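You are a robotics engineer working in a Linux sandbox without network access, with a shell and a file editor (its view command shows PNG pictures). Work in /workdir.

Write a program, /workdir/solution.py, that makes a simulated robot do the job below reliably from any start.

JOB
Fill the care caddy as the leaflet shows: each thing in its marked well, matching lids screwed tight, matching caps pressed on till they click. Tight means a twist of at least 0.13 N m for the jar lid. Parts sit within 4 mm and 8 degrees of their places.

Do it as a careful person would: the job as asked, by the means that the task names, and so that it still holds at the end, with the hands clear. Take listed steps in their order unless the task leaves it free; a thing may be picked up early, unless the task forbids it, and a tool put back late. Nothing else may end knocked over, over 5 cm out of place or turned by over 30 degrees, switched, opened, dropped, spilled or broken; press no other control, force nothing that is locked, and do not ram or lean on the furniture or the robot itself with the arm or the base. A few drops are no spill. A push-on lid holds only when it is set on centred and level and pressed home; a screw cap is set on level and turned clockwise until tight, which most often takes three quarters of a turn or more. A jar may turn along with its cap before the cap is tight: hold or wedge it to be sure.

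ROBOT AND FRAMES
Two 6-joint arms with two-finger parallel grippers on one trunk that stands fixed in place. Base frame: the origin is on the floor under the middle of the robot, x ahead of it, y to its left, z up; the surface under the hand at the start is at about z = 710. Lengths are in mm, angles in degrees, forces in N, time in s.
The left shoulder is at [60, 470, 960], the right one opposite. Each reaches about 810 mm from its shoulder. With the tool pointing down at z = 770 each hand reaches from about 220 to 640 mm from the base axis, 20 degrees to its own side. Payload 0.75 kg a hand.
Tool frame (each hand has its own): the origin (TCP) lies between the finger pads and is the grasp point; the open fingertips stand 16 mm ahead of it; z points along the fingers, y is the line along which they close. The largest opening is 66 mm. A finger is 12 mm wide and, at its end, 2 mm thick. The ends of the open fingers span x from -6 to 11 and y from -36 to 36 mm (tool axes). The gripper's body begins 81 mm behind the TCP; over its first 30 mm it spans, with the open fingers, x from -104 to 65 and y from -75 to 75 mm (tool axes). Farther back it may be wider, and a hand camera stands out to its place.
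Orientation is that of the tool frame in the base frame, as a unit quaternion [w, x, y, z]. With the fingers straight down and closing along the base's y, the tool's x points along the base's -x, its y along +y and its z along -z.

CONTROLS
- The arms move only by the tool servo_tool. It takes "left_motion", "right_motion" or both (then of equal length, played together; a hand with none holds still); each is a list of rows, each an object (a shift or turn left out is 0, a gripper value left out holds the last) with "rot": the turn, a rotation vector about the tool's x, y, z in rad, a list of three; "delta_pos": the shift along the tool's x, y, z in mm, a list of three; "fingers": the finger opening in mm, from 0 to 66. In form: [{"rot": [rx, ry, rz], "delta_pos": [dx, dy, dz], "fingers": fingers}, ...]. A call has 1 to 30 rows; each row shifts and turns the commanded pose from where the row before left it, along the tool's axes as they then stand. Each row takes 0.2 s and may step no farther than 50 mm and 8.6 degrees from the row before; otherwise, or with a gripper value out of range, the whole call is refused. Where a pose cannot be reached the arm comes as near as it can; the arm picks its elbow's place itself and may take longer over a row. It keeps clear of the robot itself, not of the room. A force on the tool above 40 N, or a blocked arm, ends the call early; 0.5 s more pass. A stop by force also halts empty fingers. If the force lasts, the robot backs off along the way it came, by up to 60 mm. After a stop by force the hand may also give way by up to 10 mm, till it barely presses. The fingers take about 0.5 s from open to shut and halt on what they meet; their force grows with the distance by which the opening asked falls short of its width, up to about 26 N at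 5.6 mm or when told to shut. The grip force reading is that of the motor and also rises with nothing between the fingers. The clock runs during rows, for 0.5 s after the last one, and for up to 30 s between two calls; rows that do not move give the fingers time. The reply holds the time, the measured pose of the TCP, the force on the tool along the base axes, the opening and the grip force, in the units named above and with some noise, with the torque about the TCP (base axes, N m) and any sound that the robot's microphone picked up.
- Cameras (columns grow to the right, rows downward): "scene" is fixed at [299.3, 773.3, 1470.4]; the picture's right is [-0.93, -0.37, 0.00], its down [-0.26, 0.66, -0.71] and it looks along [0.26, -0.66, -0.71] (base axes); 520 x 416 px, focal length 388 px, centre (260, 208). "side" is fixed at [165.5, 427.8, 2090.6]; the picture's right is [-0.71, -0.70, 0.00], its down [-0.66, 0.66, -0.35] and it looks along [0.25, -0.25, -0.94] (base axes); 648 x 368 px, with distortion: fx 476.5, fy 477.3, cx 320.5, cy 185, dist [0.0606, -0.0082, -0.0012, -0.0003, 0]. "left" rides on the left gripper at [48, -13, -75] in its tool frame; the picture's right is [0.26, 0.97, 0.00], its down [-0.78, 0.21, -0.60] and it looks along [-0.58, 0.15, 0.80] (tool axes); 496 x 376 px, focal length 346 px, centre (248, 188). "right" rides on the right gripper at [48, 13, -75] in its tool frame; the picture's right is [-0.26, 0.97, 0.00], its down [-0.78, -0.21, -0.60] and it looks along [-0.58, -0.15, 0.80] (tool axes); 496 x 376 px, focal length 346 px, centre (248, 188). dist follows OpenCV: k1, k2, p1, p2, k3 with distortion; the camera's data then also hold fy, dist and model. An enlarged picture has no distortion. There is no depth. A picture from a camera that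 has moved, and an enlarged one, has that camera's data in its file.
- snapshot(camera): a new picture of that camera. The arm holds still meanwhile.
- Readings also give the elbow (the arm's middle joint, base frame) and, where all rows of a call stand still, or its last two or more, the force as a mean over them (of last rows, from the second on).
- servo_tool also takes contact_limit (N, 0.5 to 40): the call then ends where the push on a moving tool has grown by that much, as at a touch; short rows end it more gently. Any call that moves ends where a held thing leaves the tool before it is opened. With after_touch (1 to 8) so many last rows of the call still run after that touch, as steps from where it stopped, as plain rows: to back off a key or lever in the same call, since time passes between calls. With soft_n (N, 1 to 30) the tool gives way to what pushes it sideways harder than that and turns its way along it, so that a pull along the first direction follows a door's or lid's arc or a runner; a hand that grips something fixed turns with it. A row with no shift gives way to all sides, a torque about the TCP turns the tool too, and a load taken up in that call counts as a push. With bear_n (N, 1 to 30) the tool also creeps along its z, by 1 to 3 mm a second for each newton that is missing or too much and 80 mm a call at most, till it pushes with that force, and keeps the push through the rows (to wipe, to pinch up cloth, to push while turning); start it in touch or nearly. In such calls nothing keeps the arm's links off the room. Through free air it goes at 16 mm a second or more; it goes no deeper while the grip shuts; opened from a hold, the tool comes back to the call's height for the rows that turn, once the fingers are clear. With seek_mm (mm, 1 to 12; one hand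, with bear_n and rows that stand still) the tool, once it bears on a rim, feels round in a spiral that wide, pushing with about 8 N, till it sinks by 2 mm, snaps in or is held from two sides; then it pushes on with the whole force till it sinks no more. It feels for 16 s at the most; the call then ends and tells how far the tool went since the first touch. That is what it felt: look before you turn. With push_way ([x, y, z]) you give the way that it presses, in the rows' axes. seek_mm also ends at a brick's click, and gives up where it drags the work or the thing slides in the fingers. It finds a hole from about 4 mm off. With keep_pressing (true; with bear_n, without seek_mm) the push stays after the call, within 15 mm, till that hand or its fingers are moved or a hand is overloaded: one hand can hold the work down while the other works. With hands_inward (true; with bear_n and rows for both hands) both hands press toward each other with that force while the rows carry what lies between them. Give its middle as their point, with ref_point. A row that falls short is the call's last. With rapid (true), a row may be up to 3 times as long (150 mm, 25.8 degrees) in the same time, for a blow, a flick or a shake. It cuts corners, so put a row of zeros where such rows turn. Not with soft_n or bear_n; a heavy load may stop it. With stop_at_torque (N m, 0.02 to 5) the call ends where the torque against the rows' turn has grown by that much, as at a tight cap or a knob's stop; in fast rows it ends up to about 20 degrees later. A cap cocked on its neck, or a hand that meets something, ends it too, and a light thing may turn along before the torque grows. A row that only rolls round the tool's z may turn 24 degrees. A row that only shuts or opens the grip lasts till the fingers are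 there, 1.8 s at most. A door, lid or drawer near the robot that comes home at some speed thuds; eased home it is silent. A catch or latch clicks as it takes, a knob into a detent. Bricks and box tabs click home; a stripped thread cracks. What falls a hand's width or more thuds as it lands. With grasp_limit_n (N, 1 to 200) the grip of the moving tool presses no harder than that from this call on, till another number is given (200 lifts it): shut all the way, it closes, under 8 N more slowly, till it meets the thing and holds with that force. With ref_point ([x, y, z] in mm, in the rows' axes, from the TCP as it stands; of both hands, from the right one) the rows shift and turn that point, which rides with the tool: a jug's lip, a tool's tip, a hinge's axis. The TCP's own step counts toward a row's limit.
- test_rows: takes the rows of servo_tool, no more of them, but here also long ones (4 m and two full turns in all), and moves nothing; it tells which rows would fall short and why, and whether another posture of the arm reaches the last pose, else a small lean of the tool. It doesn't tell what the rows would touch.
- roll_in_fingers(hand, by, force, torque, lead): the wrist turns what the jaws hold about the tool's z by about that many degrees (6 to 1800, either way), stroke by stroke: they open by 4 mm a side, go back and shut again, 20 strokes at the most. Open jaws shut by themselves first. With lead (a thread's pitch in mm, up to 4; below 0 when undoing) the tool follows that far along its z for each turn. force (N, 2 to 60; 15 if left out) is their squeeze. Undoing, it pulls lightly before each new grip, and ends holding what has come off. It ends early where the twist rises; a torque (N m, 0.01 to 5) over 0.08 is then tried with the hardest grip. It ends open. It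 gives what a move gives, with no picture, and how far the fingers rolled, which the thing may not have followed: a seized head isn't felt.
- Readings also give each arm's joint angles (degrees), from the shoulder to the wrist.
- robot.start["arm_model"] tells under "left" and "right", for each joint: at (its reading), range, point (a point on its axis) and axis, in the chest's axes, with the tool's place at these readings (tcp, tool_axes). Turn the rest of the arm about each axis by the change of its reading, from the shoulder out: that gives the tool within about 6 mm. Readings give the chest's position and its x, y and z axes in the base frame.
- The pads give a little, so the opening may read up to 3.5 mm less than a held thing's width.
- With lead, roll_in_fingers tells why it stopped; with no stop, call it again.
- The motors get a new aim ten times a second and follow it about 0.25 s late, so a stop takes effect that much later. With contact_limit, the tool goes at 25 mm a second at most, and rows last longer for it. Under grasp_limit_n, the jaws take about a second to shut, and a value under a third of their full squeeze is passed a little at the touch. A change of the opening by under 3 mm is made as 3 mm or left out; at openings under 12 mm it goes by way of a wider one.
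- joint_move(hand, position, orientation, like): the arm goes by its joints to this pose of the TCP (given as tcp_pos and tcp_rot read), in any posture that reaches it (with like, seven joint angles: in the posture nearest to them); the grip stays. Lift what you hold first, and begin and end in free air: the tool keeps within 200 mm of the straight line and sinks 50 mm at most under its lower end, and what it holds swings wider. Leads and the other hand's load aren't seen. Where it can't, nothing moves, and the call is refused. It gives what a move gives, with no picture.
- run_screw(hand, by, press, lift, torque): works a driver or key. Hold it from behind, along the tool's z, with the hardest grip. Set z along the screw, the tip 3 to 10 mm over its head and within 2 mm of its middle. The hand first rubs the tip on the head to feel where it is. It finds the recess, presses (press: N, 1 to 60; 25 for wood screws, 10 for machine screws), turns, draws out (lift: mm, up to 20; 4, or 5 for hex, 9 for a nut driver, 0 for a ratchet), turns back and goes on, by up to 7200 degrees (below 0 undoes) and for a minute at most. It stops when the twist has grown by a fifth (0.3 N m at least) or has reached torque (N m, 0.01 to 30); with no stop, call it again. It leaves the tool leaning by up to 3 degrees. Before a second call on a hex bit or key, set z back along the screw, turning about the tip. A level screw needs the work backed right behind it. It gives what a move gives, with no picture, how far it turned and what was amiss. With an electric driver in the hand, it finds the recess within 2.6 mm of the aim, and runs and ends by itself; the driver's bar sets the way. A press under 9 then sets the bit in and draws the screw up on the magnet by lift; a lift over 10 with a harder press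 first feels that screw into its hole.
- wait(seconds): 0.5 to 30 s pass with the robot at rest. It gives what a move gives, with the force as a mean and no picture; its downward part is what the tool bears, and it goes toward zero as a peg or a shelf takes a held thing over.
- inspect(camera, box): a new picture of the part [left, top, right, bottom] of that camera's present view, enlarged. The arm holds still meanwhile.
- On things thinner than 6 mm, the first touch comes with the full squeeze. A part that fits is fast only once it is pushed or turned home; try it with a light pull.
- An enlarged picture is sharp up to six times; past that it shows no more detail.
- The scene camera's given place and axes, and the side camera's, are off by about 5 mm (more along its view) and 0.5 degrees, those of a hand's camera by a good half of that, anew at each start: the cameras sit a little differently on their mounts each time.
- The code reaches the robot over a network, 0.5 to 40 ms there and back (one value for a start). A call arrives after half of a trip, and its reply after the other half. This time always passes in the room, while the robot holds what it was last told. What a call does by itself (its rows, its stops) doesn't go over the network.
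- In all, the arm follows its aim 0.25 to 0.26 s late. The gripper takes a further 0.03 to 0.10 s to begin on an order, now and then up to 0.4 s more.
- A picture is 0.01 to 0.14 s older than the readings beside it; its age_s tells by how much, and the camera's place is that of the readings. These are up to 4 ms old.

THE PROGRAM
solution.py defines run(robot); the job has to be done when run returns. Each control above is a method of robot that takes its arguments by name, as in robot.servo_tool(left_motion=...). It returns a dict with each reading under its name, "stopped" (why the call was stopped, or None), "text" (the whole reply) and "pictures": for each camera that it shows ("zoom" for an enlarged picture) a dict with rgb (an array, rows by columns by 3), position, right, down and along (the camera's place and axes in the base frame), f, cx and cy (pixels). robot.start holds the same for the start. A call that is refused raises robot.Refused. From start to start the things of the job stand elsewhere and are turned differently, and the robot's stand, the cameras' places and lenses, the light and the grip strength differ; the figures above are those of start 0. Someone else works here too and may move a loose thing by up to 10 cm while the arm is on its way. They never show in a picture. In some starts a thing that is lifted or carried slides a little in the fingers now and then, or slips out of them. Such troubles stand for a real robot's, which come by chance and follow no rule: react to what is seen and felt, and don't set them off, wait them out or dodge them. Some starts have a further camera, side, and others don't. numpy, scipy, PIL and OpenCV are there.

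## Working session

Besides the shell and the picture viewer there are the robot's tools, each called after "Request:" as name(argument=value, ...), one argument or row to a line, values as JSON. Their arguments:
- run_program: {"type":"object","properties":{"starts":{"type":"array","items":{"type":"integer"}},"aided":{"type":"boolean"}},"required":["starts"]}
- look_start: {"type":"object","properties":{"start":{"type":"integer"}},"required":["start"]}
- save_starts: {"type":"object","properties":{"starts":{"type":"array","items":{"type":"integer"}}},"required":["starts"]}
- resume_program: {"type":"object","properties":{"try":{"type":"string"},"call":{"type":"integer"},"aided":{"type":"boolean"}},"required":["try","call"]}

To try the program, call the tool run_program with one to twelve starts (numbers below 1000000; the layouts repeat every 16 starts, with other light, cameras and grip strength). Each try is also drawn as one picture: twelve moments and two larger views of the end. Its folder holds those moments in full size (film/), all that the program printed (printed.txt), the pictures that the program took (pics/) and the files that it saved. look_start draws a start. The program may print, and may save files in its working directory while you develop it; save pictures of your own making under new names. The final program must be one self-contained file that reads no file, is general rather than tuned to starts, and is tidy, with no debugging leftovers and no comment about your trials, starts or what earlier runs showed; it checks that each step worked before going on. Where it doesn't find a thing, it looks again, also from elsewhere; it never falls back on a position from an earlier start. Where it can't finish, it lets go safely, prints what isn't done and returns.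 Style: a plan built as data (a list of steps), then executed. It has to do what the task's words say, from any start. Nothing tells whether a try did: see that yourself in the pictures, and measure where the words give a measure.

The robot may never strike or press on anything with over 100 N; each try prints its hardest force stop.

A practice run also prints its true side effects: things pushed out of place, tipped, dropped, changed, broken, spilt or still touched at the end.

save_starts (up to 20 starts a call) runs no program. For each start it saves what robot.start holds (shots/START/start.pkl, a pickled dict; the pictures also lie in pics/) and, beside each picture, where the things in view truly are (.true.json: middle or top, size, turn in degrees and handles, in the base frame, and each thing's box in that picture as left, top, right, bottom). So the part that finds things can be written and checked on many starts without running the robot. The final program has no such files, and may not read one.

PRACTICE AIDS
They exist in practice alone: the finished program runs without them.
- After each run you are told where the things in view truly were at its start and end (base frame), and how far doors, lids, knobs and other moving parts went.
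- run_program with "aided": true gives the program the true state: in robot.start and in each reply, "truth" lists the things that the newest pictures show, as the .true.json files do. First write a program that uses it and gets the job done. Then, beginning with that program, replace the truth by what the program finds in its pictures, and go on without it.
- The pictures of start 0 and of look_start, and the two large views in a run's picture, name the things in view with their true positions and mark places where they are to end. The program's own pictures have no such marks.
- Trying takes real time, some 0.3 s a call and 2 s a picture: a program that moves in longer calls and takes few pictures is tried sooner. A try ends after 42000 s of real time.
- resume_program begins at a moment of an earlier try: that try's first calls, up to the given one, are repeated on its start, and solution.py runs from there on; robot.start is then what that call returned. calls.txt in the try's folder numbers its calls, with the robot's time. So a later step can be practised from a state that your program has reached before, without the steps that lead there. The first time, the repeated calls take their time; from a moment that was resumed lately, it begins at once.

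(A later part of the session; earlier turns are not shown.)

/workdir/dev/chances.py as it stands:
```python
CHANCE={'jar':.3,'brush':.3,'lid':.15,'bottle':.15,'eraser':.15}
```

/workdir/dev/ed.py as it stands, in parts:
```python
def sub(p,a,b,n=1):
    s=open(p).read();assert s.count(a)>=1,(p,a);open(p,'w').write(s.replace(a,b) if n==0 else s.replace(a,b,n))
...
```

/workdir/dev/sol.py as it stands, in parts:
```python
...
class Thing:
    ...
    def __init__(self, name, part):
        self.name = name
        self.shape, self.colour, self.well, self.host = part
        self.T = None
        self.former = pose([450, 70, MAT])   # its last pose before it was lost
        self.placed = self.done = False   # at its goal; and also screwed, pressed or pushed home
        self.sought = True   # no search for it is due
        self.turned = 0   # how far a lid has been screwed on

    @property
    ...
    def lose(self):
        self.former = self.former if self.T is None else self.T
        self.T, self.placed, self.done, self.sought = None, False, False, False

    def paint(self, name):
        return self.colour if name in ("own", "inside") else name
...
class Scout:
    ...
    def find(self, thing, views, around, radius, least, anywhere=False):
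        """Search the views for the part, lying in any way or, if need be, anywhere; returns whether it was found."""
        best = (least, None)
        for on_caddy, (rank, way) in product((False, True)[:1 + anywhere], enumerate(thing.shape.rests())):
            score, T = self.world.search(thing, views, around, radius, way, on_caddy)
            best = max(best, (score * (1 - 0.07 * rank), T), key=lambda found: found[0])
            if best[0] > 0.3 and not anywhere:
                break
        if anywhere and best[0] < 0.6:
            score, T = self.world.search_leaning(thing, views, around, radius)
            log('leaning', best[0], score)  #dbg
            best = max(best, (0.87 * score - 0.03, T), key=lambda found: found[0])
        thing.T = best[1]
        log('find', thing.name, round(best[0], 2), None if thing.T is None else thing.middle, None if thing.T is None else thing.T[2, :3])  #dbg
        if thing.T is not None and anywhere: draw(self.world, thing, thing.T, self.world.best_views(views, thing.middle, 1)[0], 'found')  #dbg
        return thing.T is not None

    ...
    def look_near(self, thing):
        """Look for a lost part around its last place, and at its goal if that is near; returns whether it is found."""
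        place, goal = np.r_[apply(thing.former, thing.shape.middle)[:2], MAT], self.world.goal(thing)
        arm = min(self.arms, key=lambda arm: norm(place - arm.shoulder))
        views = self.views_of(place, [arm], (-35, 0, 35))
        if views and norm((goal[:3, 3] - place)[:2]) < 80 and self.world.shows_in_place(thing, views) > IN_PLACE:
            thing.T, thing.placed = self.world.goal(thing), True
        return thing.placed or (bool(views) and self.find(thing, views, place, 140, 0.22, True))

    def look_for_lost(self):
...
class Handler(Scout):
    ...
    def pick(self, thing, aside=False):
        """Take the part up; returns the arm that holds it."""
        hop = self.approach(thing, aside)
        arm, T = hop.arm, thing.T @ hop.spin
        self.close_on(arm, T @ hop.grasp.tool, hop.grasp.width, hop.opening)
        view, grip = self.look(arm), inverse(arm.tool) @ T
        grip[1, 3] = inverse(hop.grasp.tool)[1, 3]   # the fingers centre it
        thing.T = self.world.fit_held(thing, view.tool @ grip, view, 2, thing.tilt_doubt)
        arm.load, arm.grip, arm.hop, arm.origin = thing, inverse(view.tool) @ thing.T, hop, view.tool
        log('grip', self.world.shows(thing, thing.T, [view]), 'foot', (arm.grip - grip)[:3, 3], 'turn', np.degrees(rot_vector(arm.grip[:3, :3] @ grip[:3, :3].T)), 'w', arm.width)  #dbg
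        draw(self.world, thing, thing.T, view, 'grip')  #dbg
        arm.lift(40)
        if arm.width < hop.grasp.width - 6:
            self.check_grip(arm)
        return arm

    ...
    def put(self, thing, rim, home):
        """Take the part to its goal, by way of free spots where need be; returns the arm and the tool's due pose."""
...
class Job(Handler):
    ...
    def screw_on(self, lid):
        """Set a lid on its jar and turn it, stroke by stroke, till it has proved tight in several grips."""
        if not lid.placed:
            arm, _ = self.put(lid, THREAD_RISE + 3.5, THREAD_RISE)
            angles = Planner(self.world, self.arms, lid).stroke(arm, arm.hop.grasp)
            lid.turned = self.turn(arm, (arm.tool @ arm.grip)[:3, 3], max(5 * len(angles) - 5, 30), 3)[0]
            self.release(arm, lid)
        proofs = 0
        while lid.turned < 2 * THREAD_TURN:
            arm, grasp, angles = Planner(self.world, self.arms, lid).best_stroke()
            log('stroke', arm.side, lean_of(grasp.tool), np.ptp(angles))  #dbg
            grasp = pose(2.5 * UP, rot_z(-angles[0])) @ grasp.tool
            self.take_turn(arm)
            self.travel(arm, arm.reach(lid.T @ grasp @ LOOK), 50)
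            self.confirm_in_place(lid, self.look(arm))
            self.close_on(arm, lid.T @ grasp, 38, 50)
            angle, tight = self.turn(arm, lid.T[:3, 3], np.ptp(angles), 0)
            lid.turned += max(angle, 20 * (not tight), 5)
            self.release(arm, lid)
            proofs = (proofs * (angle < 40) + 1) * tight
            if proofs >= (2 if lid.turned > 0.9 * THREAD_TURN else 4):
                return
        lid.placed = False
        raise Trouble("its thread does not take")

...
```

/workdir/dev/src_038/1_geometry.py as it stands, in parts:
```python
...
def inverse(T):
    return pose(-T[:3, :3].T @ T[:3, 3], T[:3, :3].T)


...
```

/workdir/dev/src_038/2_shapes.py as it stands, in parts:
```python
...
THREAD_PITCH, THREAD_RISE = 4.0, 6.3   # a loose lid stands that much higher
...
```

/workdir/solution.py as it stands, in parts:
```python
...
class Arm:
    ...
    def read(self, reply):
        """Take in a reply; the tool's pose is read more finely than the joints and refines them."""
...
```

```bash
cd /workdir; python3 - <<'E'
import sys; sys.path.insert(0,'dev')
from ed import *
sub(W,"""        self.sought = True   # no search for it is due
""","""        self.sought = True   # no search for it is due
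        self.losses = 0   # how often it has been lost since it was last in a hand
""")
sub(W,"""        self.T, self.placed, self.done, self.sought = None, False, False, False
""","""        self.T, self.placed, self.done, self.sought = None, False, False, False
        self.losses += 1
""")
sub(L,"""        if anywhere and best[0] < 0.6:
""","""        if anywhere and best[0] < (0.6 if thing.losses % 2 else 0.3):   # a guess that failed is not simply repeated
""")
sub(L,"""        return thing.placed or (bool(views) and self.find(thing, views, place, 140, 0.22, True))
""","""        least = 0.22 if thing.losses < 3 else 0.5   # something else nearby may look a little like it
        return thing.placed or (bool(views) and self.find(thing, views, place, 140, least, True))
""")
sub(J,"""        arm.load, arm.grip, arm.hop, arm.origin = thing, inverse(view.tool) @ thing.T, hop, view.tool
""","""        arm.load, arm.grip, arm.hop, arm.origin = thing, inverse(view.tool) @ thing.T, hop, view.tool
        thing.losses = 0
""")
sub(J,"self.put(lid, THREAD_RISE + 3.5, THREAD_RISE)","self.put(lid, THREAD_RISE + 3.5, THREAD_RISE - 0.4)")
E
cat src/1_geometry.py src/2_shapes.py src/4_views.py; cat dev/build.py
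```

```text
"""Fill the sneaker care caddy as its leaflet shows.

The hands calibrate themselves on the caddy, find the parts by fitting their shapes to the
pictures of the hand cameras, and then work through PLAN.  Lengths are in mm, angles in degrees.
"""
import math
from collections import namedtuple
from functools import cached_property
from itertools import product, takewhile

import cv2
import numpy as np
from scipy.ndimage import gaussian_filter1d
from scipy.spatial.transform import Rotation
from scipy.stats import trim_mean


# ---------------------------------------------------------------- geometry

UP = np.array([0.0, 0.0, 1.0])


class Trouble(Exception):
    """Something did not go as meant; the step may be tried again."""


def norm(v, axis=-1):
    return np.sqrt(np.sum(np.square(v), axis=axis))


def unit(v):
    return np.asarray(v) / (norm(v)[..., None] + 1e-12)


def rot(vector):
    """Rotation matrix of a rotation vector in radians."""
    return cv2.Rodrigues(np.asarray(vector, float))[0]


def rot_vector(R):
    return Rotation.from_matrix(R).as_rotvec()


def rot_x(angle):
    c, s = math.cos(math.radians(angle)), math.sin(math.radians(angle))
    return np.array([[1, 0, 0], [0, c, -s], [0, s, c]])


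def rot_y(angle):
    c, s = math.cos(math.radians(angle)), math.sin(math.radians(angle))
    return np.array([[c, 0, s], [0, 1, 0], [-s, 0, c]])


def rot_z(angle):
    c, s = math.cos(math.radians(angle)), math.sin(math.radians(angle))
    return np.array([[c, -s, 0], [s, c, 0], [0, 0, 1]])


def pose(position=(0, 0, 0), R=None):
    T = np.eye(4)
    T[:3, 3] = position
    if R is not None:
        T[:3, :3] = R
    return T


def inverse(T):
    return pose(-T[:3, :3].T @ T[:3, 3], T[:3, :3].T)


def apply(T, points):
    return np.asarray(points) @ T[:3, :3].T + T[:3, 3]


def shifted(T, offset):
    return pose(T[:3, 3] + offset, T[:3, :3])


def nudged(T, step):
    """T moved by a small step (shift, rotation vector) in its own axes."""
    return T @ pose(step[:3], rot(step[3:]))


def step_between(A, B):
    D = inverse(A) @ B
    return np.r_[D[:3, 3], rot_vector(D[:3, :3])]


def alike(A, B, shift, turn):
    """Whether two poses differ by less than that shift and that turn."""
    step = step_between(A, B)
    return norm(step[:3]) < shift and math.degrees(norm(step[3:])) < turn


def blend(A, B, share):
    turn = rot_vector(A[:3, :3].T @ B[:3, :3])
    return pose(A[:3, 3] + share * (B[:3, 3] - A[:3, 3]), A[:3, :3] @ rot(share * turn))


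def heading(v):
    return math.degrees(math.atan2(v[1], v[0]))


def angle_between(a, b):
    return math.degrees(math.acos(np.clip(unit(a) @ unit(b), -1, 1)))


def pointing(yaw, lean=0.0):
    """Tool axes for fingers that point down and lean forward along the heading yaw."""
    return rot_z(yaw) @ rot_y(180 - lean)
# ---------------------------------------------------------------- the kit

TABLE, MAT, CADDY_TOP = 710.0, 716.0, 744.0
MAT_HALF = np.array([135.0, 410.0])
WELL_DEPTH, WELL_PLAY, WELL_BEVEL = 20.0, 0.7, 1.5


class Shape:
    """A solid made of rounded rectangles stacked along z, with its origin under its middle.

    Each ring is (z, half length, half width, corner radius, paint of the band above it).  It looks the
    same when turned by its period (0: by any angle).  Each grip is (the axis along which the fingers
    close, the point between the pads, the width there); the first ones are preferred.  Nips are grips
    with the very fingertips, for when it has fallen over.  Hollow is the radius of an opening underneath.
    """

    def __init__(self, rings, period, grips=(), nips=(), hollow=0):
        self.period, self.grips, self.nips, self.hollow = period, grips, nips, hollow
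        self.round = period == 0
        self.spins = np.array([pose(R=rot_z(angle)) for angle in range(0, 360, period or 10)])
        self.rings = np.array([r[:4] for r in rings], float)
        self.height = self.rings[:, 0].max()
        self.half = np.r_[self.rings[:, 1:3].max(0), self.height / 2]
        self.middle = UP * self.height / 2
        self.profile = self.rings + np.outer(np.arange(len(rings)) * 1e-4, [1, 0, 0, 0])
        bottom = [(0.01, "inside"), (hollow, rings[0][4])] if hollow else [(0.01, rings[0][4])]
        self._mesh([*((0, r, r, r, paint) for r, paint in bottom), *rings, (self.height, 0.01, 0.01, 0.01, None)])

    def _mesh(self, rings):
        angles = np.radians(np.linspace(0, 90, 10)[:-1] if self.round else np.linspace(0, 90, 7))
        arcs = np.concatenate([angles + k * np.pi / 2 for k in range(4)])
        corner = np.repeat([[1, 1], [-1, 1], [-1, -1], [1, -1]], len(angles), 0)
        loop = np.c_[np.cos(arcs), np.sin(arcs)]
        V = np.array([np.c_[corner * [a, b] + 0.999 * r * (loop - corner), np.full(len(arcs), z)]
                      for z, a, b, r, _ in rings])
        W = np.roll(V, -1, 1)
        cross = np.cross(W[1:] - V[:-1], V[1:] - W[:-1])
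        self.loops, self.corners = V[1:-1], V[1:-1].reshape(-1, 3)
        self.normals = unit(cross).reshape(-1, 3)
        self.centres = ((V[1:] + V[:-1] + W[1:] + W[:-1]) / 4).reshape(-1, 3)
        self.paints = np.repeat([r[4] for r in rings[:-1]], len(arcs))
        face = np.arange(len(self.normals)).reshape(-1, len(arcs))
        starts = np.r_[V[1:-1].reshape(-1, 3), V[:-1].reshape(-1, 3)]
        ends = np.r_[W[1:-1].reshape(-1, 3), V[1:].reshape(-1, 3)]
        faces = np.r_[np.c_[face[:-1].ravel(), face[1:].ravel()], np.c_[np.roll(face, 1, 1).ravel(), face.ravel()]]
        length = norm(ends - starts)
        count = np.where(length > 0.8, np.ceil(length / 3), 0).astype(int)
        which = np.repeat(np.arange(len(count)), count)
        share = np.concatenate([(np.arange(n) + 0.5) / n for n in count if n])
        self.edge_points = starts[which] + share[:, None] * (ends - starts)[which]
        self.edge_ways = unit(ends - starts)[which]
        self.edge_faces = faces[which]
        self.edge_lengths = (length / np.maximum(count, 1))[which]
        area = norm(cross).ravel() / 2
        dice = np.random.default_rng(0)
        self.skin_faces = np.searchsorted(np.cumsum(area), (np.arange(400) + 0.5) / 400 * area.sum())
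        s, t = dice.random((2, 400, 1))
        low, high = ((A + s * (B - A)) for A, B in (
            (V[:-1].reshape(-1, 3)[self.skin_faces], W[:-1].reshape(-1, 3)[self.skin_faces]),
            (V[1:].reshape(-1, 3)[self.skin_faces], W[1:].reshape(-1, 3)[self.skin_faces])))
        self.skin = low + t * (high - low)
        self.skin_paints = self.paints[self.skin_faces]
        self.patches = {paint: UP * self.skin[self.skin_paints == paint, 2].mean()
                        for paint in ("own", "dull") if paint in self.skin_paints}

    def rests(self):
        """The ways in which it can lie on a flat top, the likely ones first, with each one's symmetry."""
        side = [(rot_x(90), 360)]
        end = [] if self.period in (0, 90) else [(rot_y(90), 360)]
        return [(np.eye(3), self.period), *side, *end, (rot_x(180), self.period)]

    def lying(self, R, place, level):
        """Its pose with axes R when its middle is over the place and it rests on that level."""
        middle = R @ self.middle
        return pose([place[0] - middle[0], place[1] - middle[1], level - (self.corners @ R[2]).min()], R)

    def distance(self, P):
        """Roughly how far points lie outside the solid (below zero: inside)."""
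        z = P[..., 2]
        a, b, r = (np.interp(z, self.profile[:, 0], self.profile[:, k]) for k in (1, 2, 3))
        dx, dy = np.abs(P[..., 0]) - a + r, np.abs(P[..., 1]) - b + r
        side = np.hypot(np.maximum(dx, 0), np.maximum(dy, 0)) + np.minimum(np.maximum(dx, dy), 0) - r
        end = np.abs(z - self.half[2]) - self.half[2]
        return np.hypot(np.maximum(side, 0), np.maximum(end, 0)) + np.minimum(np.maximum(side, end), 0)

    def hides(self, P, eye, margin=-0.3):
        """Which of the points lie behind the solid as seen from the eye (all in its own frame)."""
        way = unit(eye - P)
        reach = norm(self.half)
        nearest = np.sum((self.middle - P) * way, -1)
        along = np.maximum(nearest - reach, 1.0)[:, None] + 2 * reach * np.linspace(0, 1, 20) ** 1.3
        along = np.minimum(along, norm(eye - P)[:, None])
        return (self.distance(P[:, None] + along[..., None] * way[:, None]) < margin).any(1)

    def facing(self, eye):
        return np.sum((eye - self.centres) * self.normals, 1) > 0

    def outline(self, eye):
        """Indices of the edge points that the eye sees as a rim or as a border between paints."""
        front = self.facing(eye)[self.edge_faces]
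        paint = self.paints[self.edge_faces]
        rim = front[:, 0] != front[:, 1]
        seen = np.flatnonzero(rim | (front.all(1) & (paint[:, 0] != paint[:, 1])))
        return seen[~self.hides(self.edge_points[seen], eye)]


def turned(rings, width, grips, nips=(), hollow=0):
    """A round shape from rings (z, radius, paint), its width, and the heights of its grips and of its nips."""
    grips, nips = ([("y", (0, 0, z), width) for z in heights] for heights in (grips, nips))
    return Shape([(z, r, r, r, paint) for z, r, paint in rings], 0, grips, nips, hollow)


def slab(half_length, half_width, height, corner=1):
    return Shape([(z, half_length, half_width, corner, "own") for z in (0, height)], 360)


JAR = Shape([(0, 19, 19, 4, "own"), (1.2, 20, 20, 5, "own"), (34, 20, 20, 5, "own"), (36, 18, 18, 4, "own"),
             (36, 15.5, 15.5, 15.5, "pale"), (43.6, 15.5, 15.5, 15.5, "pale"), (45, 14, 14, 14, "pale"), (45, 13, 13, 13, "own")],
            90, [("y", (0, 0, 31), 40), ("y", (0, 0, 33), 40), ("y", (0, 0, 22), 40)])
BRUSH = Shape([(0, 38, 11, 2, "any"), (20, 38, 11, 2, "any"), (20, 39.5, 12, 5.5, "own"),
               (21.5, 41, 13.5, 7, "own"), (38, 41, 13.5, 7, "own"), (40, 39, 11.5, 5, "own")],
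              180, [("y", (0, 0, 33), 27), ("y", (22, 0, 33), 27), ("y", (-22, 0, 33), 27),
                    *[(axis, (x, 0, 20), 40) for axis in "zZ" for x in (-22, 22)]],
              [("y", (x, 0, 27), 27) for x in (-22, 22)])
ERASER = Shape([(0, 26, 11, 0.5, "own"), (38, 26, 11, 0.5, "own")],
               180, [("y", (0, 0, 32.5), 22), ("x", (0, 0, 32.5), 52), ("y", (12, 0, 32.5), 22), ("y", (-12, 0, 32.5), 22),
                     ("y", (0, 0, 19), 22)],
               [("x", (0, 0, 19), 52), ("x", (0, 0, 30), 52), ("z", (0, 0, 19), 38), ("Z", (0, 0, 19), 38)])
LID = turned([(0, 19.1, "own"), (12.1, 19.1, "own"), (14, 17.7, "own")], 38, (11, 12.5, 7), (4,), hollow=16)
DAUBER = turned([(0, 10, "any"), (1, 11.1, "any"), (21.8, 11.1, "dull"), (48, 11.1, "any"), (50, 11.2, "own"),
                 (74, 11.2, "own"), (78, 8.7, "own")], 22, (62, 69), (60,))
BOTTLE = turned([(0, 16, "pale"), (1, 17, "pale"), (23, 17, "own"), (65.2, 17, "pale"), (69.4, 17, "pale"), (72.4, 14.2, "pale"),
                 (72.4, 11.3, "pale"), (81, 11.3, "pale"), (83, 9.7, "pale"), (83, 5.9, "pale"), (93, 5.9, "pale"), (94, 5, "pale")],
                34, (54, 63))
CAP = turned([(0, 15.5, "own"), (24, 15.5, "own"), (26, 12.9, "own")], 31, (16, 20), (12,), hollow=12)
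CADDY = slab(168, 98, CADDY_TOP - MAT, 10)
SEAT = {LID: 36.0, CAP: 74.0}   # how high a closed lid or cap sits on the part that it closes
ROUGH = {BRUSH: [(height, (45, 15, 6.5)) for height in (10, 30)],     # height and half sizes of a rough zone
         ERASER: [(height, (20, 6, 1)) for height in (38, 0)]}        # and of its plain counterpart
THREAD_PITCH, THREAD_RISE = 4.0, 6.3   # a loose lid stands that much higher
THREAD_TURN = 360 * THREAD_RISE / THREAD_PITCH

# What stands around the mat: x and y ranges from the mat's middle, and the height over the table.
FURNITURE = [(slab((x1 - x0) / 2, (y1 - y0) / 2, height), pose([(x0 + x1) / 2, (y0 + y1) / 2, TABLE - MAT]))
             for x0, x1, y0, y1, height in [(-135, 135, -410, 410, 6),      # the mat itself
                                            (148, 400, -410, -138, 152),    # parcel
                                            (178, 400, 110, 380, 125),      # shoe box
                                            (198, 400, 15, 465, 400),       # leaflet
                                            (-190, 70, 560, 800, 25),       # tray
                                            (-170, 50, 590, 780, 70)]]      # cloth
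PLATFORM = (slab(91, 640, 125), pose([91, 0, TABLE]))   # on which the arms stand

# A part: its shape, its colour, and its well (u, v on the caddy's top) or the part that it closes.
Part = namedtuple("Part", "shape colour well host", defaults=(None, None))
PARTS = {
    "purple jar": Part(JAR, "purple", (-122, -52)),
    "teal jar": Part(JAR, "teal", (-48, -52)),
    "yellow jar": Part(JAR, "yellow", (26, -52)),
    "purple lid": Part(LID, "purple", host="purple jar"),
    "teal lid": Part(LID, "teal", host="teal jar"),
    "yellow lid": Part(LID, "yellow", host="yellow jar"),
    "soft brush": Part(BRUSH, "tan", (-108, 9)),
    "medium brush": Part(BRUSH, "brown", (0, 9)),
    "stiff brush": Part(BRUSH, "black", (108, 9)),
    "suede eraser": Part(ERASER, "grey", (112, -52)),
    "white dauber": Part(DAUBER, "white", (38, 70)),
    "black dauber": Part(DAUBER, "black", (74, 70)),
    "red dauber": Part(DAUBER, "red", (110, 70)),
    "blue dauber": Part(DAUBER, "blue", (146, 70)),
    "cleaner bottle": Part(BOTTLE, "green", (-128, 70)),
    "protector bottle": Part(BOTTLE, "orange", (-70, 70)),
    "freshener bottle": Part(BOTTLE, "pink", (-12, 70)),
    "green cap": Part(CAP, "green", host="cleaner bottle"),
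    "orange cap": Part(CAP, "orange", host="protector bottle"),
    "pink cap": Part(CAP, "pink", host="freshener bottle"),
}
# How paints look (see log_colour): two chroma values, the brightness and how far that may differ.
NEUTRAL = np.float32([0.11, -0.15])
PAINTS = {
    "purple": (0.38, 0.37, 4.3, 0.7), "teal": (-0.58, -0.12, 4.2, 0.7), "yellow": (0.29, -1.2, 4.6, 0.7),
    "green": (-0.49, -0.52, 4.2, 0.7), "orange": (0.66, -0.88, 4.4, 0.7), "pink": (0.63, 0.12, 4.6, 0.7),
    "red": (1.1, -0.2, 4.4, 0.6), "blue": (-0.28, 0.47, 4.4, 0.6), "brown": (0.46, -0.43, 4.3, 0.6),
    "tan": (0.18, -0.37, 5.0, 0.5), "grey": (0.12, -0.2, 4.8, 0.5), "white": (0.09, -0.14, 5.3, 0.35),
    "black": (0.11, -0.13, 3.85, 0.65), "pale": (0.1, -0.15, 4.95, 0.6), "dull": (0.1, -0.13, 4.5, 0.5),
    "mat": (-0.06, 0.05, 4.55, 0.45),
}
WOOD, MAT_PAINT = (190, 135, 60), (76, 78, 80.5)
LABEL_PAINT = {
    "purple": (105, 65, 110), "teal": (45, 105, 90), "yellow": (205, 155, 30), "tan": (200, 170, 115),
    "brown": (115, 60, 30), "black": (40, 35, 30), "grey": (185, 165, 130), "white": (230, 210, 175),
    "red": (180, 40, 30), "blue": (55, 70, 125), "green": (55, 115, 55), "orange": (205, 95, 30),
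    "pink": (210, 100, 115),
}
# ---------------------------------------------------------------- pictures

def log_colour(rgb):
    """Red against green, blue against green, and brightness; exposure shifts only the last."""
< truncated lines 308-366 >
...pes(self, T, points, normals):
        """How the points of a body move along their normals in the picture as T is nudged."""
        M = inverse(self.T) @ T
        P = apply(M, points)
        pull = np.c_[normals, -np.sum(normals * P[:, :2], 1) / P[:, 2]] * self.f / P[:, 2:] @ M[:3, :3]
        return np.c_[pull, np.cross(points, pull)]

    def from_above(self, image, T, scale, half):
        """The plane z = 0 of frame T drawn flat, x to the right and y upward, scale pixels to the mm."""
        K = np.array([[self.f, 0, self.centre[0]], [0, self.f, self.centre[1]], [0, 0, 1]])
        plane = (inverse(self.T) @ T)[:3][:, [0, 1, 3]] @ [[1 / scale, 0, -half[0]], [0, -1 / scale, half[1]], [0, 0, 1]]
        size = int(2 * half[0] * scale), int(2 * half[1] * scale)
        flat = cv2.warpPerspective(image, K @ plane, size, flags=cv2.INTER_LINEAR | cv2.WARP_INVERSE_MAP)
        flat[plane[2, 0] * np.arange(size[0]) + plane[2, 1] * np.arange(size[1])[:, None] + plane[2, 2] < 5] = 0
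        return flat

    @cached_property
    def grain(self):
        """The direction of edges, as the cosine and sine of twice their normal's angle, and their strength; all times 1000."""
        L = cv2.GaussianBlur(np.log(self.rgb + np.float32(20)), (0, 0), 0.8)
        gx, gy = cv2.Sobel(L, cv2.CV_32F, 1, 0, scale=1 / 8), cv2.Sobel(L, cv2.CV_32F, 0, 1, scale=1 / 8)
        xx, xy, yy = (gx * gx).mean(2), (gx * gy).mean(2), (gy * gy).mean(2)
        G = np.stack([xx - yy, 2 * xy, xx + yy], -1) / (xx + yy + 0.025 ** 2)[..., None]
        return np.int16(1000 * cv2.GaussianBlur(G, (0, 0), 1.0))

    @cached_property
    def standout(self):
        """How much each pixel differs from its wider surroundings, from 0 to 255."""
        around = cv2.resize(cv2.medianBlur(cv2.pyrDown(self.rgb), 55), self.rgb.shape[1::-1])
        difference = (log_colour(cv2.blur(self.rgb, (3, 3))) - log_colour(around)) * np.float32([2, 2, 1])
        return np.uint8(255 * np.clip(norm(difference) / 0.25 - 0.3, 0, 1))

    def likeness(self, paint):
        """How much each pixel looks like the paint, from 0 to 255; a shine may bleach it, and a channel may be clipped."""
        if paint not in self.paints:
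            red, blue, brightness, spread = PAINTS[paint]
            rgb, ratios = np.float32(cv2.blur(self.rgb, (3, 3))), np.exp([red, 0, blue])
            clipped = rgb > 247 * np.minimum(self.arm.gain, 1)
            glare = clipped.any(-1)
            guides = clipped[glare] | clipped[glare][:, 1:2] | [False, True, False]   # green is best, while it holds
            due = ((rgb[glare] + 10) / ratios * guides).max(-1, keepdims=True) * ratios - 10
            rgb[glare] = np.where(clipped[glare], due, rgb[glare])
            L = log_colour(rgb)
            tint, seen = np.float32([red, blue]) - NEUTRAL, L[..., :2] - NEUTRAL
            share = np.clip(seen @ tint / (tint @ tint + 1e-3), 0.65, 1.25)
            off = norm(seen - share[..., None] * tint) / (0.07 + 0.08 * norm(tint))
            dim = np.maximum(np.abs(L[..., 2] - brightness) - spread, 0) / 0.15
            likeness = np.uint8(255 * np.exp(-0.5 * (off ** 2 + dim ** 2)))
            self.paints = {name: self.paints[name] for name in ("pale", "dull") if name in self.paints}
            self.paints[paint] = cv2.morphologyEx(likeness, cv2.MORPH_CLOSE, np.ones((7, 7)))   # fills lettering
        return self.paints[paint]


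def edge_offsets(view, pixels, normals, reach, contrast=None):
    """Along each normal, the offset to the best edge within reach, and that edge's strength.

    With contrast, an edge counts only as far as the colour changes that way across it.
    """
    s = np.arange(-reach - 2, reach + 2.1, 0.5)
    lines = pixels[:, None] + s[:, None] * normals[:, None]
    side = normals[:, None, ::-1] * [1, -1]
    profile = np.mean([sample(view.rgb, lines + k * side) for k in (-1, 0, 1)], 0)
    slope = gaussian_filter1d(profile, 1.5, 1, order=1)
    strength = norm(slope) if contrast is None else np.sum(slope * contrast[:, None], 2)
    peak = np.zeros(strength.shape, bool)
    peak[:, 3:-3] = (strength[:, 3:-3] >= strength[:, 2:-4]) & (strength[:, 3:-3] > strength[:, 4:-2])
    k = np.clip(np.argmax(peak * np.sqrt(np.maximum(strength, 0)) * np.exp(-0.5 * (s / reach) ** 2), 1), 1, len(s) - 2)
    i = np.arange(len(k))
    a, b, c = strength[i, k - 1], strength[i, k], strength[i, k + 1]
    offsets = s[k] + 0.25 * np.clip((a - c) / np.minimum(a - 2 * b + c, -1e-6), -1, 1)
    level = profile[i, k].mean(1) + 25
    return offsets, np.where(peak[i, k], b / level, 0)


# ---------------------------------------------------------------- the caddy as a landmark

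def loop_points(u, v, a, b, round_off, step=3.0):
    """Points and outward normals along a rectangle (less its corners), or a circle if round_off is None."""
    if round_off is None:
        angles = np.arange(0, 2 * np.pi, step / a)
        N = np.c_[np.cos(angles), np.sin(angles), 0 * angles]
        return N * a + [u, v, 0], N
    P, N = [], []
    for sign in (-1, 1):
        for x in np.linspace(round_off - a, a - round_off, 1 + int(2 * a / step)):
            P.append((u + x, v + sign * b, 0))
            N.append((0, sign, 0))
        for y in np.linspace(round_off - b, b - round_off, 1 + int(2 * b / step)):
            P.append((u + sign * a, v + y, 0))
            N.append((sign, 0, 0))
    return np.array(P, float), np.array(N, float)


class CaddyTop:
    """The wells, labels and border on the caddy's top, as edges to track and as a picture to search for."""

    HALF = np.array([178, 108])

    def __init__(self):
        drawing = np.full((8 * self.HALF[1], 8 * self.HALF[0], 3), (65, 70, 75), np.uint8)
        loops = []

        def add(kind, u, v, a, b, round_off, inside, outside=WOOD):
            P, N = loop_points(u, v, a, b, round_off)
            loops.append((P, N, np.tile(unit(np.subtract(outside, inside)), (len(P), 1)), np.full(len(P), kind)))
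            middle, half = 4 * (self.HALF + [u, -v]), 4 * np.array([a, b])
            if round_off is None:
                cv2.circle(drawing, np.int32(middle), int(half[0]), inside, -1)
            else:
                cv2.rectangle(drawing, np.int32(middle - half), np.int32(middle + half), inside, -1)

        add("border", 0, 0, 168, 98, 14, WOOD, (70, 70, 70))
        for part in PARTS.values():
            if part.well:
                (u, v), (a, b) = part.well, part.shape.half[:2] + WELL_PLAY
                add("well", u, v, a, b, None if part.shape.round else 3, (90, 60, 28))
                add("label", u, v - b - 7.2, {BOTTLE: 22, DAUBER: 16}.get(part.shape, 23), 4.5, 1.5,
                    LABEL_PAINT[part.colour])
        self.points, self.normals, self.contrast, self.kind = (np.concatenate(x) for x in zip(*loops))
        small = cv2.resize(drawing, None, fx=0.125, fy=0.125, interpolation=cv2.INTER_AREA)
        self.pattern = self.details(small, np.ones(small.shape[:2], np.float32))

    @staticmethod
    def details(rgb, valid):
        F, valid = log_colour(rgb) * np.float32([1, 1, 0.7]), valid.astype(np.float32)
        around = cv2.GaussianBlur(F * valid[..., None], (0, 0), 5) / (cv2.GaussianBlur(valid, (0, 0), 5)[..., None] + 1e-3)
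        return np.clip(F - around, -0.4, 0.4) * valid[..., None]

    def search(self, view, T, reach, turns):
        """The pose of the top, within reach of T and turned by one of turns, that best fits the picture."""
        best = (-np.inf, T)
        for turn in turns:
            C = T @ pose(R=rot_z(turn))
            half = self.HALF + reach
            flat = view.from_above(view.rgb, C, 0.5, half)
            valid = view.from_above(view.clear * 255, C, 0.5, half) > 250
            _, score, _, at = cv2.minMaxLoc(cv2.matchTemplate(self.details(flat, valid), self.pattern, cv2.TM_CCORR))
            if score > best[0]:
                best = (score, C @ pose([2 * at[0] - reach, reach - 2 * at[1], 0]))
        return best

    def edges(self, view, T):
        """The edge points as the eye sees them, and how far each can be trusted."""
        eye = apply(inverse(T), view.eye)
        toward = np.sum((eye - self.points) * self.normals, 1)
        well, P = self.kind == "well", self.points.copy()
        P[well] += np.where(toward[well, None] > eye[2], WELL_BEVEL * self.normals[well], -WELL_BEVEL * UP)
        return P, np.where(well, 0.3, 1.0) * ((self.kind != "border") | (toward < 0))

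    def fit(self, view, T, reaches, prior, hidden):
        """Refine the pose of the top; returns it, what the picture tells of it, and how many edges showed and were met."""
        start, zoom = T, view.f / 346
        points, trust = self.edges(view, T)
        use = (trust > 0) & view.sees(apply(T, points))
        use[use] = ~hidden(apply(T, points[use]))
        if use.sum() < 25:
            return T, np.zeros((6, 6)), 0, 0
        points, trust, out, contrast = points[use], trust[use], self.normals[use], self.contrast[use]
        for reach in reaches:
            pixels, normals = view.across(apply(T, points), np.cross(out, UP) @ T[:3, :3].T)
            normals *= np.sign(np.sum((view.project(apply(T, points + 0.1 * out)) - pixels) * normals, 1))[:, None]
            offsets, strength = edge_offsets(view, pixels, normals, reach * zoom, contrast)
            found = pixels + offsets[:, None] * normals
            for _ in range(3):
                miss = np.sum((found - view.project(apply(T, points))) * normals, 1) / zoom
                weight = trust * (strength > 0.012) / (1 + (5 * miss / reach) ** 2) * 0.5
                J = view.slopes(T, points, normals) / zoom
                H = J.T @ (J * weight[:, None])
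                T = nudged(T, np.linalg.solve(H + prior, J.T @ (weight * miss) - prior @ step_between(start, T)))
        met = (np.abs(miss) < 0.8) & (strength > 0.012)
        return T, H, len(met), met.sum()


class Calibration:
    """A Kalman filter over both arms' errors and the caddy's place, fed with views of the caddy."""

    ARM_DOUBT = np.r_[4, 4, 2, 1, 0.6, 0.6, 3, 2, 4, 2.5, 2.5, 2.5, np.radians([0.3] * 3)]
    MODEL_DOUBT = np.r_[0.3, 0.3, 0.4, np.radians([0.07] * 3)]

    def __init__(self, arms):
        self.arms, self.top = arms, CaddyTop()
        self.place = None   # x, y and yaw of the caddy
        self.P = np.diag(np.r_[self.ARM_DOUBT, self.ARM_DOUBT, 0, 0, 0] ** 2)

    @property
    def caddy(self):
        return pose([*self.place[:2], CADDY_TOP], rot_z(self.place[2]))

    def restart(self, T):
        self.place = np.array([T[0, 3], T[1, 3], heading(T[:3, 0])])
        self.P[30:], self.P[:, 30:] = 0, 0
        self.loosen(25, 6)

    def loosen(self, shift, turn):
        self.P[30:, 30:] += np.diag(np.square([shift, shift, turn]))

    def slopes(self, arm, q):
        """How the caddy's pose as the arm's camera sees it changes with the filter's state, and its own scatter."""
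        C, camera = self.caddy, arm.tool_at(q) @ arm.mount
        _, points, axes = arm.chain(q + arm.errors[3:9])
        here, R, degree = C[:3, 3], camera[:3, :3], math.radians(1)
        shift = np.r_[np.eye(3), np.zeros((3, 3))]
        joints = np.r_[np.cross(axes, here - points - arm.errors[:3]).T, axes.T] * degree
        mount = np.c_[shift @ R, np.r_[np.cross(R.T, here - camera[:3, 3]).T, R]]
        J, first = np.zeros((6, 33)), 15 * self.arms.index(arm)
        J[:, first:first + 15] = -np.c_[shift, joints, mount]
        J[0, 30], J[1, 31], J[5, 32] = 1, 1, degree
        own = np.kron(np.eye(2), C[:3, :3].T)
        scatter = own @ mount * self.MODEL_DOUBT
        return own @ J, scatter @ scatter.T

    def worth(self, arm, q):
        """How much a view of the caddy from there would tell; nothing if it is too slanted."""
        if unit((arm.tool_at(q) @ arm.mount - self.caddy)[:3, 3])[2] < 0.55:
            return 0.0
        J, scatter = self.slopes(arm, q)
        return np.linalg.slogdet(J @ self.P @ J.T + scatter)[1] - np.linalg.slogdet(scatter)[1]

    def update(self, view, hidden):
        """Use a view of the caddy; returns whether it is where it was thought to be, or None if too little shows."""
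        J, scatter = self.slopes(view.arm, view.q)
        doubt = J @ self.P @ J.T + scatter
        T, spread = self.caddy, math.sqrt(np.trace(doubt[:2, :2]) + 120 ** 2 * doubt[5, 5])
        if spread > 8:
            T = self.top.search(view, T, 60, range(-12, 13, 2))[1]
        if spread > 3:
            prior, reaches, least = np.linalg.inv(9 * doubt), (14, 10, 8, 6, 4, 3, 2, 2), 150 if spread > 8 else 70
        else:
            prior, reaches, least = np.linalg.inv(4 * doubt), (6, 4, 3, 2, 2), 30
        T, H, shown, met = self.top.fit(view, T, reaches, prior, hidden)
        self.last = (shown, met)  #dbg
        if met < max(0.6 * shown, least):
            return None if 0.6 * shown < least else False
        noise = np.linalg.inv(H + 1e-3 * prior) + scatter
        start = self.state
        seen = inverse(view.T) @ T
        for _ in range(3):
            J = self.slopes(view.arm, view.q)[0]
            miss = step_between(self.caddy, view.T @ seen) + J @ (self.state - start)
            S = J @ self.P @ J.T + noise
            gain = self.P @ J.T @ np.linalg.inv(S)
            self.state = start + gain @ miss
            view.place()
        surprise = miss @ np.linalg.solve(S, miss)
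        self.last = (shown, met, surprise)  #dbg
        if surprise > 40:
            self.state = start
            view.place()
            return False
        self.P = self.P - gain @ S @ gain.T
        return True

    def balance(self, arm, views):
        """Set a camera's gains by the mat, which is the bluer half of what lies around the caddy."""
        ring = apply(self.caddy, loop_points(0, 0, *CADDY.half[:2] + 24, 0)[0] + (MAT - CADDY_TOP) * UP)
        seen = np.concatenate([sample(cv2.blur(view.raw, (5, 5)), view.project(ring[view.sees(ring)])) for view in views])
        blue = (seen[:, 2] + 5.0) / (seen[:, 0] + 5.0)
        arm.gain = MAT_PAINT / trim_mean(seen[blue >= np.median(blue)], 0.3)
        for view in views:
            view.develop()

    @property
    def state(self):
        return np.r_[self.arms[0].errors, self.arms[1].errors, self.place]

    @state.setter
    def state(self, x):
        self.arms[0].errors, self.arms[1].errors, self.place = x[:15], x[15:30], x[30:]
import glob,sys,shutil
s='\n\n'.join(open(f).read().rstrip('\n')+'\n' for f in sorted(glob.glob('/workdir/src/*.py')))
h=open('/workdir/dev/hooks.py').read()
open('/workdir/dev/sol.py','w').write(s+'\n\n'+h)
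if sys.argv[1:]==['final']: open('/workdir/solution.py','w').write(''.join(l for l in s.splitlines(True) if not l.rstrip().endswith('#dbg')))
elif sys.argv[1:]: open('/workdir/solution.py','w').write(s+'\n\n'+h+'\n\n'+(f'RESUME=({sys.argv[2]!r},{sys.argv[3]})' if sys.argv[2:] else 'RESUME=None')+'\n'+open(sys.argv[1]).read())
print(len(s.splitlines()),'lines')
```

```bash
cd /workdir; grep -h SOUND runs/03[6-8]*/log.txt | sed -E 's/^\[[0-9 ]+\] //; s/[0-9.]+//g' | sort | uniq -c | sort -rn | head; cat dev/e11.py; cat dev/e9.py; df -h /workdir | tail -1; du -sh runs
```

```text
     72 SOUND heard: snap snap
      4 SOUND heard: thud thud
      1 SOUND heard: thud, thud thud, thud
import random
DROPS=[4]
import sys;sys.path.insert(0,'/workdir/dev')
from chances import CHANCE
_travel=Scout.travel
def travel(self,arm,goal,fingers=None):
    if arm.load and DROPS[0] and not self.troubled and random.random()<CHANCE.get(arm.load.name.split()[1],0):
        DROPS[0]-=1
        def follow(route,**kw):
            del arm.follow
            arm.follow(route[:max(1,int(len(route)*random.uniform(.15,1)))],**kw)
            log('FORCED DROP',arm.load.name,(arm.tool@arm.grip)[:3,3])
            arm.set_fingers(arm.width+8);arm.set_fingers(0);arm.stopped='forced drop';return False
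        arm.follow=follow
    return _travel(self,arm,goal,fingers)
Scout.travel=travel
def run(robot):
    random.seed(int(robot.start['pictures']['left']['rgb'].sum()))
    job=begin(robot,RESUME)
    if RESUME or job.attempt("taking stock", job.take_stock):
        job.work(PLAN)
    job.attempt("withdrawing", job.withdraw)
    print("Not done: " + ", ".join(job.undone) if job.undone else "The caddy is filled.")
def run(robot):
    job=begin(robot,RESUME)
    if RESUME or job.attempt("taking stock", job.take_stock):
        job.work(PLAN)
    job.attempt("withdrawing", job.withdraw)
    print("Not done: " + ", ".join(job.undone) if job.undone else "The caddy is filled.")
/dev/vda        252G  8.6G   73G  11% /
6.8G	runs
```

```bash
cd /workdir; cp -r src dev/src_039; python3 dev/build.py dev/e9.py; python3 -c "import ast;ast.parse(open('solution.py').read())"; python3 dev/names.py solution.py | head; rm -rf runs/03[1-5]*/pics runs/03[1-5]*/film
```

```text
2229 lines
unused local corner in _mesh
unused local loop in _mesh
unused local half_length in slab
unused local half_width in slab
unused local corner in slab
unused local m in paced
unused local width in finger_corners
unused local side in finger_corners
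unused local margin in finger_corners
unused local step in box_points
```

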